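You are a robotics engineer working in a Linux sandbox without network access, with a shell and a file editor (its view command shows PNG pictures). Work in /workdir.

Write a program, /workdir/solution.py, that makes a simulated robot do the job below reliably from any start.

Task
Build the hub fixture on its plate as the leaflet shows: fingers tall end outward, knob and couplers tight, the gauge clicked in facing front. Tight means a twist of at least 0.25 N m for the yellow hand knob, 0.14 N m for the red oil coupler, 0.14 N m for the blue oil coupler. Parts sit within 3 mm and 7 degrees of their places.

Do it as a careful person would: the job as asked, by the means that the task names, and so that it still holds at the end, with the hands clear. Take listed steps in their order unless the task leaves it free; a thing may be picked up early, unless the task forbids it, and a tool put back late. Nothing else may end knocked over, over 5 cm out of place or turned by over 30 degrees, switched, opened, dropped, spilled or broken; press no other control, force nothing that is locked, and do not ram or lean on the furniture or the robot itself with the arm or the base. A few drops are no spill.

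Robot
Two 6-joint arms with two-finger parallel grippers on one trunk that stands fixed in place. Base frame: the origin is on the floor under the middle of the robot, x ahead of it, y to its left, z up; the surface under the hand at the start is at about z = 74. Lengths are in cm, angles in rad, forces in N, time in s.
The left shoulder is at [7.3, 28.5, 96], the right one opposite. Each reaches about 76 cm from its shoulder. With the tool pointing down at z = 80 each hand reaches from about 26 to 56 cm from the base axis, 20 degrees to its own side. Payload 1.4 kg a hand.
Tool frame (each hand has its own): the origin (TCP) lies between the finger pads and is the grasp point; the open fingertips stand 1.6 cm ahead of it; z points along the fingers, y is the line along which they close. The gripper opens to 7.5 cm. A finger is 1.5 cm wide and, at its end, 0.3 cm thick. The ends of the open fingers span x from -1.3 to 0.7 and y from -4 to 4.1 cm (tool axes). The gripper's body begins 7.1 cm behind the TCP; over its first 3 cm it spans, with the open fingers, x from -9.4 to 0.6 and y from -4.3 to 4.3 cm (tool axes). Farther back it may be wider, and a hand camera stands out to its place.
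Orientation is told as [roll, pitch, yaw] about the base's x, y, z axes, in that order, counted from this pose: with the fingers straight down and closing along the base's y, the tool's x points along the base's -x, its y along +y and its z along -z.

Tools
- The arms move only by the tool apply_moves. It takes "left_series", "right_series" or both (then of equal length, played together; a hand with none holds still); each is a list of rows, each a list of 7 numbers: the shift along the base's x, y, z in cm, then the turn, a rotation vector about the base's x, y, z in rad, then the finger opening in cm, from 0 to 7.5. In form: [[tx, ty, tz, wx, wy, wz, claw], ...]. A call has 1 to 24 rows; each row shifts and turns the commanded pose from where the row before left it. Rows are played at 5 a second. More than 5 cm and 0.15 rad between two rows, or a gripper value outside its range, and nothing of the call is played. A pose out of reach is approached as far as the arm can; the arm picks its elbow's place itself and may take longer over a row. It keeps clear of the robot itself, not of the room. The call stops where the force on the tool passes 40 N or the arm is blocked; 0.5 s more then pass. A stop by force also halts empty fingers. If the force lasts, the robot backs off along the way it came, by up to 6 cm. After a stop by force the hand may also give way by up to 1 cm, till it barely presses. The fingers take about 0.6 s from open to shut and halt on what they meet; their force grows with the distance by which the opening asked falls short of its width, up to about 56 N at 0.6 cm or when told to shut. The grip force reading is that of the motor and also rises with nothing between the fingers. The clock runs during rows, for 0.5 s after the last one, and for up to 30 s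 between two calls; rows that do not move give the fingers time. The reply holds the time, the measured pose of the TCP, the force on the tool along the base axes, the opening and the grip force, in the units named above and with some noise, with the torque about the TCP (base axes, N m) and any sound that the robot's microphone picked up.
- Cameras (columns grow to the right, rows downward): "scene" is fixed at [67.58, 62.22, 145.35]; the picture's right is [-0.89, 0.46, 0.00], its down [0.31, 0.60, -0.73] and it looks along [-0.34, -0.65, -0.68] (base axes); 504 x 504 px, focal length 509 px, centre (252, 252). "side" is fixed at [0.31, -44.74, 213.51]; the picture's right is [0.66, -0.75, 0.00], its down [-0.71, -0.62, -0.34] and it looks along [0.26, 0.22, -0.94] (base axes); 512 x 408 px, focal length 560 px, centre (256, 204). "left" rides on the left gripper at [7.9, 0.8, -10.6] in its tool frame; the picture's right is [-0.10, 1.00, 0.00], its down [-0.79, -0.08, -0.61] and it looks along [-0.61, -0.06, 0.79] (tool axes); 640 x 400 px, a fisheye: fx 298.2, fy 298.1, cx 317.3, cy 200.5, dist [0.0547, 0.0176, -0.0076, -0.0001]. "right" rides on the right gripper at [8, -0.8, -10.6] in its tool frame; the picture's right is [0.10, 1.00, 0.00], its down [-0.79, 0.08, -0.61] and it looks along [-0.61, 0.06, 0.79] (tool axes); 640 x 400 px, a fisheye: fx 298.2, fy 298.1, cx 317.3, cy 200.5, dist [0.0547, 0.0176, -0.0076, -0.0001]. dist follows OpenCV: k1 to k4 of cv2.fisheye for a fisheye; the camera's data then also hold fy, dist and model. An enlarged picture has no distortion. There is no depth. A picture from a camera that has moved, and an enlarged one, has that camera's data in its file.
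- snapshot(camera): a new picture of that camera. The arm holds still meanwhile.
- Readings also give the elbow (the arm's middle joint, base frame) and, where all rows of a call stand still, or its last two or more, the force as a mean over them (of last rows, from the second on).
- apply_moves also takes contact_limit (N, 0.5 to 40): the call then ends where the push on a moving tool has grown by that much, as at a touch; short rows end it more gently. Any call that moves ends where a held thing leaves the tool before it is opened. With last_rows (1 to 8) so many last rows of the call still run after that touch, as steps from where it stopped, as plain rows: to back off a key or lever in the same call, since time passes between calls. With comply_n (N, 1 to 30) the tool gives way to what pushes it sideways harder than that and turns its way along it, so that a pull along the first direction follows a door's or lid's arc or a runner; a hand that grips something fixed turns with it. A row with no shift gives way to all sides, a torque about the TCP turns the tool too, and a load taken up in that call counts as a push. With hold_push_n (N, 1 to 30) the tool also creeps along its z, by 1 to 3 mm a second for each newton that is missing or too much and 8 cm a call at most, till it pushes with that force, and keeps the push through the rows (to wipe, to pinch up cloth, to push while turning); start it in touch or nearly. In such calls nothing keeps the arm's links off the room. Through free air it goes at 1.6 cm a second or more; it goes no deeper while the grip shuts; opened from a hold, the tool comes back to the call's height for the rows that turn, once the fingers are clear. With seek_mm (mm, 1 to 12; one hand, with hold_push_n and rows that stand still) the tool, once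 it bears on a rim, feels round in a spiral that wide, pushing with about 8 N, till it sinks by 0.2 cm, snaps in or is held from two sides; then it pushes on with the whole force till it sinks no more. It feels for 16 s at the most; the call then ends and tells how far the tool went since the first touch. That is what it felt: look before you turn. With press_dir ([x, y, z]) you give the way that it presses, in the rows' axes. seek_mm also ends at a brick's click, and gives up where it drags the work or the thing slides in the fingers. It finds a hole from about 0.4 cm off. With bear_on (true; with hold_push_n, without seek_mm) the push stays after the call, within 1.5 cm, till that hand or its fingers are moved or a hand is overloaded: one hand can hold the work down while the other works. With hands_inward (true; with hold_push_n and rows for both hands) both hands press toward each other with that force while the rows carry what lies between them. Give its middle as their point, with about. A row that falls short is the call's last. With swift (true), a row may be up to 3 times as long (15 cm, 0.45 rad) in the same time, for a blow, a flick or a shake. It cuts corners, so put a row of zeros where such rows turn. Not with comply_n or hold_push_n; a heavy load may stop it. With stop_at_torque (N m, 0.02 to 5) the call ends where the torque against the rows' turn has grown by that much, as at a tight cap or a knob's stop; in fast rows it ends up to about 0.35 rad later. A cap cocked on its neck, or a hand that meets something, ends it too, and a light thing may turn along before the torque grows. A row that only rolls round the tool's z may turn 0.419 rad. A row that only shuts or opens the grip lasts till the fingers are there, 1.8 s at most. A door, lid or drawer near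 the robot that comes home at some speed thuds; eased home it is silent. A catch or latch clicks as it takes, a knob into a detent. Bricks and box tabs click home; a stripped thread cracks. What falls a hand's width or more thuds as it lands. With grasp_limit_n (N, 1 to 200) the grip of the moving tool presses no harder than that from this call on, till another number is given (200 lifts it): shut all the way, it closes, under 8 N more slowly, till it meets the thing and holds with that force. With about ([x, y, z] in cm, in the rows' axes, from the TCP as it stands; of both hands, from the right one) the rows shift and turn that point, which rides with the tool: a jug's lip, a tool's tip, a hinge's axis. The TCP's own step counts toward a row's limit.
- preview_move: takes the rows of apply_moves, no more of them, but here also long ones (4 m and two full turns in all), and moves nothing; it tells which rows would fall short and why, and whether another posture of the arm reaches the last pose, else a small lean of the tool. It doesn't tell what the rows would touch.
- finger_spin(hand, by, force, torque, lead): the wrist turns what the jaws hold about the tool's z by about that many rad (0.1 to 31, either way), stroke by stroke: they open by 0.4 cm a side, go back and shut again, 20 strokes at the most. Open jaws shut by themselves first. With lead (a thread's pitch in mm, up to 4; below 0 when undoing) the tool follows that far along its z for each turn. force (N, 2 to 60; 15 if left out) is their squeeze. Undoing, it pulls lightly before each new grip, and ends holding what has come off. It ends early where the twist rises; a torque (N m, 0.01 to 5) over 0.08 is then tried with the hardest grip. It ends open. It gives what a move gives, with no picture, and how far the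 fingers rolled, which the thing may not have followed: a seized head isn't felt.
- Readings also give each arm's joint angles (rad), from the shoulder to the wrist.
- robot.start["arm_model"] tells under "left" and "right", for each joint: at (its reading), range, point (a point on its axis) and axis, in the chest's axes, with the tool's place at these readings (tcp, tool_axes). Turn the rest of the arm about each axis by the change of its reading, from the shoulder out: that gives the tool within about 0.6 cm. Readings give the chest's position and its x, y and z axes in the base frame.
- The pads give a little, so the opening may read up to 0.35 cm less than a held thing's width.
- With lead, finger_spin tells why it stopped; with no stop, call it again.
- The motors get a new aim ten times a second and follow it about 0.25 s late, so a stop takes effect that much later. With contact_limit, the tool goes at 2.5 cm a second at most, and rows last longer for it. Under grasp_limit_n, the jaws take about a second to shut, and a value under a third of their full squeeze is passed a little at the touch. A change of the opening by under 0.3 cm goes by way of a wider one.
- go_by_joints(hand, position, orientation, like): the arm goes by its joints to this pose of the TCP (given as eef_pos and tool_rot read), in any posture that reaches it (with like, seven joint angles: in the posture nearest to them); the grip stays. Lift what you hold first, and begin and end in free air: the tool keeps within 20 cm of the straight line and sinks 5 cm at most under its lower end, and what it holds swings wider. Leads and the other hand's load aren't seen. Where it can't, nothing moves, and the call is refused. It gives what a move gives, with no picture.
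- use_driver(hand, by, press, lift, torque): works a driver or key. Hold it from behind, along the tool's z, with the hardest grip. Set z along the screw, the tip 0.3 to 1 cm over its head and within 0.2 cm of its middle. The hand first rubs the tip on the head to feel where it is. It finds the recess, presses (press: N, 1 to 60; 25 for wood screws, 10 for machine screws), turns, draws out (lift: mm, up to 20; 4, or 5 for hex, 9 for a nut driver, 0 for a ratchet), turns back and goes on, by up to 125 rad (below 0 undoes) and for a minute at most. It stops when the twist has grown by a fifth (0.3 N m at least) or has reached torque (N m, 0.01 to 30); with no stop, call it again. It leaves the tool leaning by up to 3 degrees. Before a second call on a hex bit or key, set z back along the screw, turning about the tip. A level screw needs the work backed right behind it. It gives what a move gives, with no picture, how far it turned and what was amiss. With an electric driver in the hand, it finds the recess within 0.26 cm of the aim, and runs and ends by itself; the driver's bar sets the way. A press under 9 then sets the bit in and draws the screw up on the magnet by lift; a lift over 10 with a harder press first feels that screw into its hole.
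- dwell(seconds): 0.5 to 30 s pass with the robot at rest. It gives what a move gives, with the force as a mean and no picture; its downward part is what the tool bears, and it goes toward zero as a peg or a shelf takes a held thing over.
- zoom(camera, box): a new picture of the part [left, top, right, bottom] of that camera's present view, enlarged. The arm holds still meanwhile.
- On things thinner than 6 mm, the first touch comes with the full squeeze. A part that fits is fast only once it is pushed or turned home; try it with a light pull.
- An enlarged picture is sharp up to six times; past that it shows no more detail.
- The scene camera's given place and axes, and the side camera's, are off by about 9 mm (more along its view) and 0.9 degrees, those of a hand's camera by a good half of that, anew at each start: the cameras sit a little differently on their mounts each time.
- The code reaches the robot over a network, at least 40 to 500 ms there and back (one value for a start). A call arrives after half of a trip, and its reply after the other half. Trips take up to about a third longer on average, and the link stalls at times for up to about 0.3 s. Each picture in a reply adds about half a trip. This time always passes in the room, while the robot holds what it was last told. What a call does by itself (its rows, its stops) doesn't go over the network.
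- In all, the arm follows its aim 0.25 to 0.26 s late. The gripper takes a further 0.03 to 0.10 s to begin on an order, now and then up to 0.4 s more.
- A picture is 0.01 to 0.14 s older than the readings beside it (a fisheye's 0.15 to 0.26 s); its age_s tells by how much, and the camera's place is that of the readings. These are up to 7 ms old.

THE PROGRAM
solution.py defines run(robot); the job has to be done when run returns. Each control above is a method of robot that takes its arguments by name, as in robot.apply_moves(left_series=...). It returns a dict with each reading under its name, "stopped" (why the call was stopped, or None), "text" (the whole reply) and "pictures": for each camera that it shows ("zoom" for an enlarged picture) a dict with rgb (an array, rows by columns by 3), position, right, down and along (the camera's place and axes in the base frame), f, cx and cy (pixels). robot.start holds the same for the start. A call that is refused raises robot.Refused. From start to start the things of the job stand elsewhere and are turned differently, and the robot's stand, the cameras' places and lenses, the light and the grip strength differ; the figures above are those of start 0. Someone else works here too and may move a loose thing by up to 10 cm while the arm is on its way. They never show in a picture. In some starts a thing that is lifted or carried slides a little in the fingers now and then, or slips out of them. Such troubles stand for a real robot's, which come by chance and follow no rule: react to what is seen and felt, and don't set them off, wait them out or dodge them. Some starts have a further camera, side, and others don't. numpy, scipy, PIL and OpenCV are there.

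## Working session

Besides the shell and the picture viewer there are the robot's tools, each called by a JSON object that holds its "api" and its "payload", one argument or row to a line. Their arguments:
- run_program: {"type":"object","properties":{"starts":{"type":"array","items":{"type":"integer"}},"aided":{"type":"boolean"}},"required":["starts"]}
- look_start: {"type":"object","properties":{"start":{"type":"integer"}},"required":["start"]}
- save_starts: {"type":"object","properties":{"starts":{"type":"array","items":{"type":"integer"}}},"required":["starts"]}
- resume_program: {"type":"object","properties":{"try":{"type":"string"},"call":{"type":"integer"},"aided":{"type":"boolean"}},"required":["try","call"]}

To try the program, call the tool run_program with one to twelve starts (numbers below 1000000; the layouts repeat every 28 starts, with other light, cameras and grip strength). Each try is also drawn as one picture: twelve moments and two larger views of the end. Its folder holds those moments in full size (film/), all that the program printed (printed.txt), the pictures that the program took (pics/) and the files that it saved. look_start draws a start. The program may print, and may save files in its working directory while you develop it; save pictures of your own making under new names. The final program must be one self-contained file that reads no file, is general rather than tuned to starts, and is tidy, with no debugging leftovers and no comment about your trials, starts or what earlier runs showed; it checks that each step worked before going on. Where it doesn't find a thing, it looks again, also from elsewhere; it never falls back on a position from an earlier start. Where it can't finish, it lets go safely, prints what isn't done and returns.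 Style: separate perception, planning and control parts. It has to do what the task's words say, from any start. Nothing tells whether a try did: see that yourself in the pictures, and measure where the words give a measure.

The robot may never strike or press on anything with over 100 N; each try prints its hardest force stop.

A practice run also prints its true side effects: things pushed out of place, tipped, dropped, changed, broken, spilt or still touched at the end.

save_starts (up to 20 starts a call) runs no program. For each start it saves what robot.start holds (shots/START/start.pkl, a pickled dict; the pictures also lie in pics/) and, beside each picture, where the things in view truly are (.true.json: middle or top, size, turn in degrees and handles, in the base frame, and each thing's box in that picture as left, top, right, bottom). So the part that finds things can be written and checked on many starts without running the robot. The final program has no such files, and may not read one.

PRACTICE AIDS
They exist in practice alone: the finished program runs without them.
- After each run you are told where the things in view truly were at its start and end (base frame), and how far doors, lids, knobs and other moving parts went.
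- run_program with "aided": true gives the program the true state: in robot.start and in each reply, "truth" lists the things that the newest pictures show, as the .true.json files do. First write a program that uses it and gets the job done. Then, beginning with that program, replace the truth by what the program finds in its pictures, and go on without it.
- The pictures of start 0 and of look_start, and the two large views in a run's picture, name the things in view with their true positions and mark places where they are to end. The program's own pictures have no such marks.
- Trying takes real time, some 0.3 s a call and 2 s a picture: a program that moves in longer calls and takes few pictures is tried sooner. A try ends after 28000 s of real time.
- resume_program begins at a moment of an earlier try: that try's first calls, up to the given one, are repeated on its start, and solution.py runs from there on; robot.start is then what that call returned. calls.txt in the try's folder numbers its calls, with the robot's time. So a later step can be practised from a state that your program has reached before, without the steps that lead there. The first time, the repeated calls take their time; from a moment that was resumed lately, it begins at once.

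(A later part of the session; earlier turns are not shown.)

View /workdir/w/end066.png

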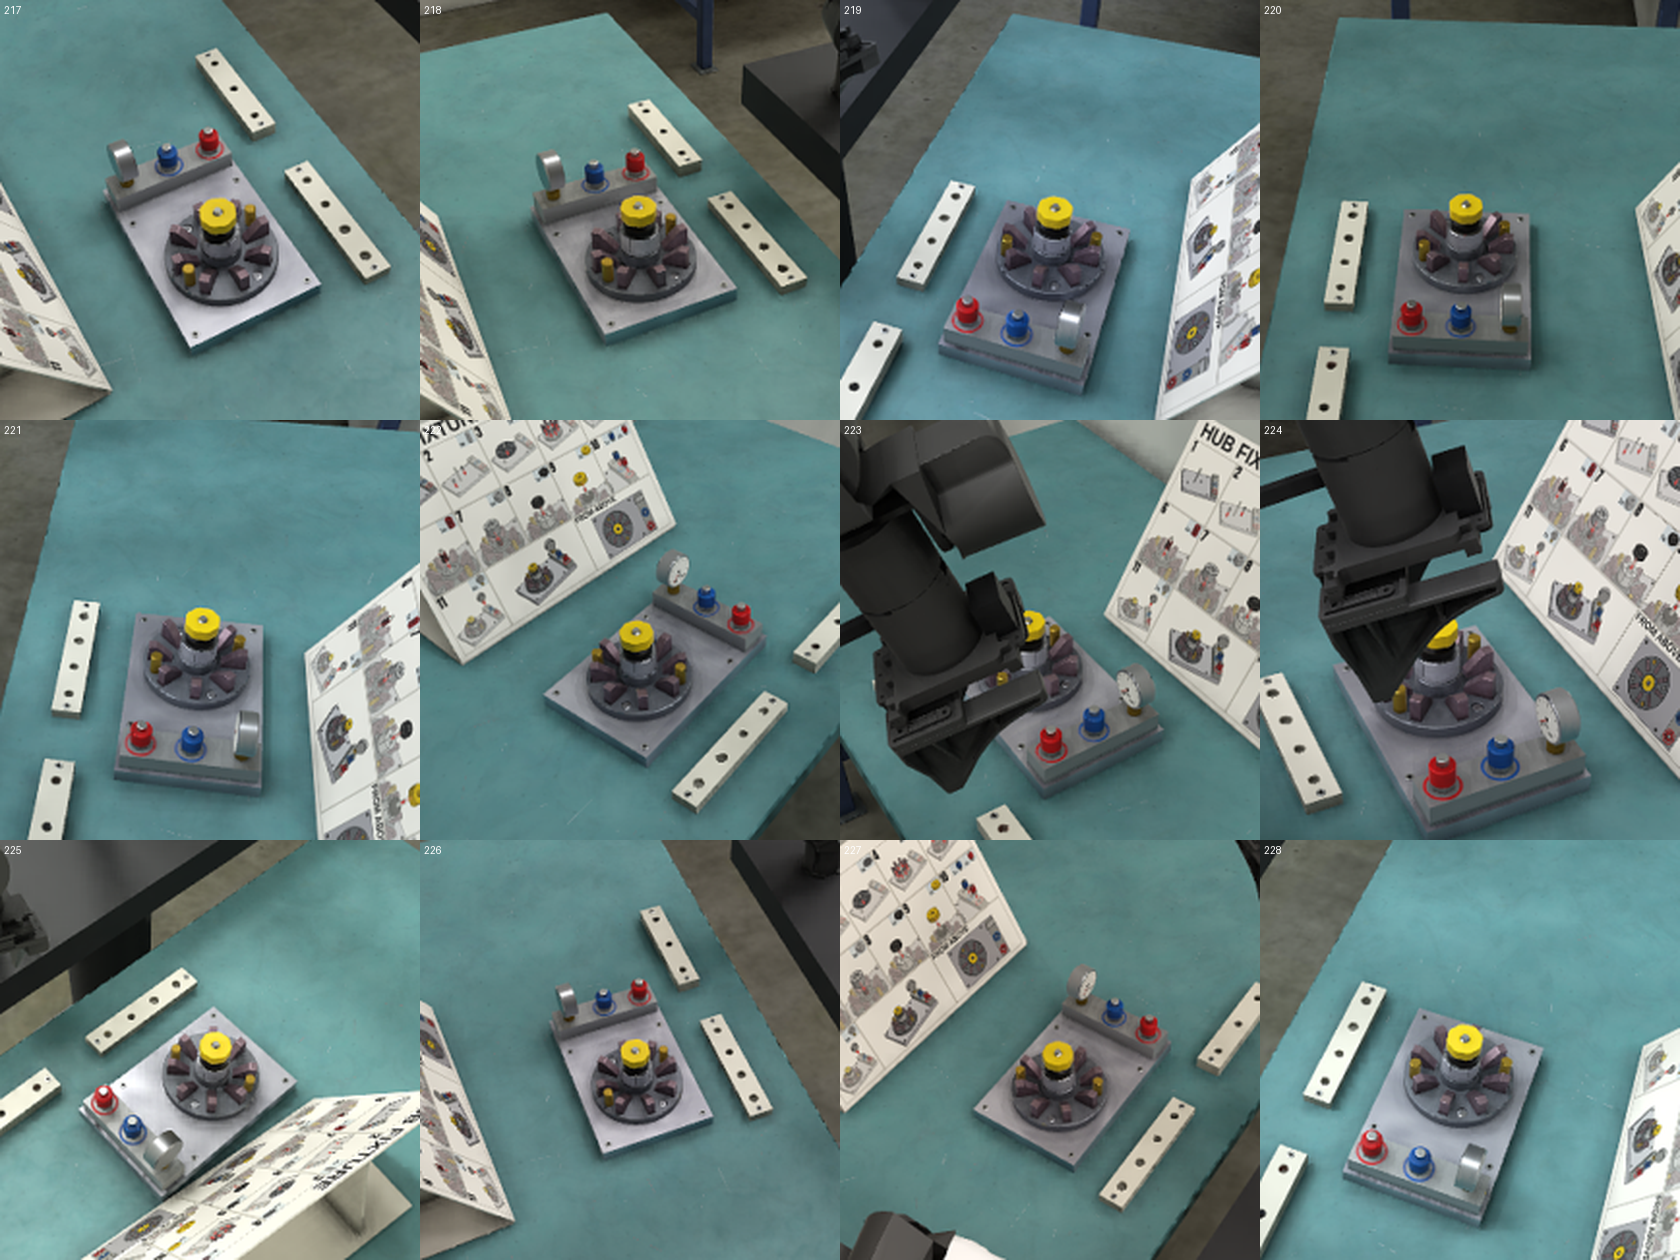

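```bash
cd /workdir && grep -n "sounds" solution.py; grep -n "def click" -A32 solution.py; cmp solution.py w/final_v4.py && cmp solution.py runs/066_start228/solution.py && echo "solution.py is the tested one"; grep -n -E "open\(|np\.load|pickle|imwrite|\.save\(|truth|#D|time\.sleep" solution.py; grep -n -E "^(import|from) " solution.py; grep -n "#" solution.py | head -40; sed -n 1,14p solution.py
```

```text
1901:        self.point, self.lift, self.sag, self.sounds = TIP, 0.0, np.zeros(6), 0
1939:            self.sounds += bool(self.reply.get("heard"))
2686:                self.stir(load.seat, 0.0 if arm.sounds else 0.15, 0.0, push)
2687:            if arm.sounds:
2703:            load.arm.sounds = 0
2681:    def click_in(self):
2682-        """Press the load home until it is heard to latch, and try it with a light pull."""
2683-        load, arm = self.load, self.load.arm
2684-        for push in (6, 8.5, 11, 14):
2685-            with contextlib.suppress(Stopped):
2686-                self.stir(load.seat, 0.0 if arm.sounds else 0.15, 0.0, push)
2687-            if arm.sounds:
2688-                break
2689-        home = load.height
2690-        for arm.lift in (0.0, load.kind.weight + 4):
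2691-            arm.glide(load.tool_for(load.seat), free=False)
2692-        arm.lift = load.kind.weight
2693-        return load.height < home + 0.03 * push + 0.5
2694-
2695-    def insert(self, hold):
2696-        """Lower the load into its seat and let go of it.
2697-
2698-        The spring is let go a little higher, since fingertips that open in the body's recess would wedge there.
2699-        """
2700-        load = self.load
2701-        for round_ in range(3):
2702-            self.line_up(hold)
2703-            load.arm.sounds = 0
2704-            if (all(self.enter(rim, range(4 * round_, 4 * round_ + 4)) for rim in RIMS[load.kind])
2705-                    and self.bottom_out() and (load.kind is not GAUGE or self.click_in())):
2706-                if load.kind is SPRING:
2707-                    load.arm.glide(load.tool_for(load.seat, BOSS_HEIGHT - RECESS_FLOOR), step=0.4, free=False)
2708-                self.release(hold.opening, hold.site.rise)
2709-                return self.check(load.arm, load.part, hold.site.frame)
2710-            load.arm.rise(self.clearance(load))
2711-        raise Misfit(f"the {load.kind.name} does not go in")
2712-
2713-    def screw_in(self, hold):
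solution.py is the tested one
1:import collections
2:import contextlib
3:import functools
4:import itertools
5:import math
7:import cv2
8:import numpy as np
9:from scipy.spatial import ConvexHull
10:from scipy.spatial.transform import Rotation
13:# =============================================================================
14:# Geometry (lengths in cm, angles in rad, poses as 4 x 4 matrices)
15:# =============================================================================
253:# =============================================================================
254:# Models: the hand, the bench, the fixture and its parts
255:# =============================================================================
532:# =============================================================================
533:# The arm's linkage, and what its readings leave out
534:# =============================================================================
681:# =============================================================================
682:# Perception: pictures and the fitting of shapes to their edges
683:# =============================================================================
947:# =============================================================================
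948:# The scene as far as it is known
949:# =============================================================================
1088:# =============================================================================
1089:# Perception: finding the plate and the parts
1090:# =============================================================================
1442:# =============================================================================
1443:# Planning: postures, routes and viewpoints
1444:# =============================================================================
1522:# =============================================================================
1523:# Planning: how to hold a part on its way
1524:# =============================================================================
1855:# =============================================================================
1856:# Control: one arm with its gripper and camera
1857:# =============================================================================
2030:# =============================================================================
2031:# The job
2032:# =============================================================================
import collections
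import contextlib
import functools
import itertools
import math

import cv2
import numpy as np
from scipy.spatial import ConvexHull
from scipy.spatial.transform import Rotation


# =============================================================================
# Geometry (lengths in cm, angles in rad, poses as 4 x 4 matrices)
```

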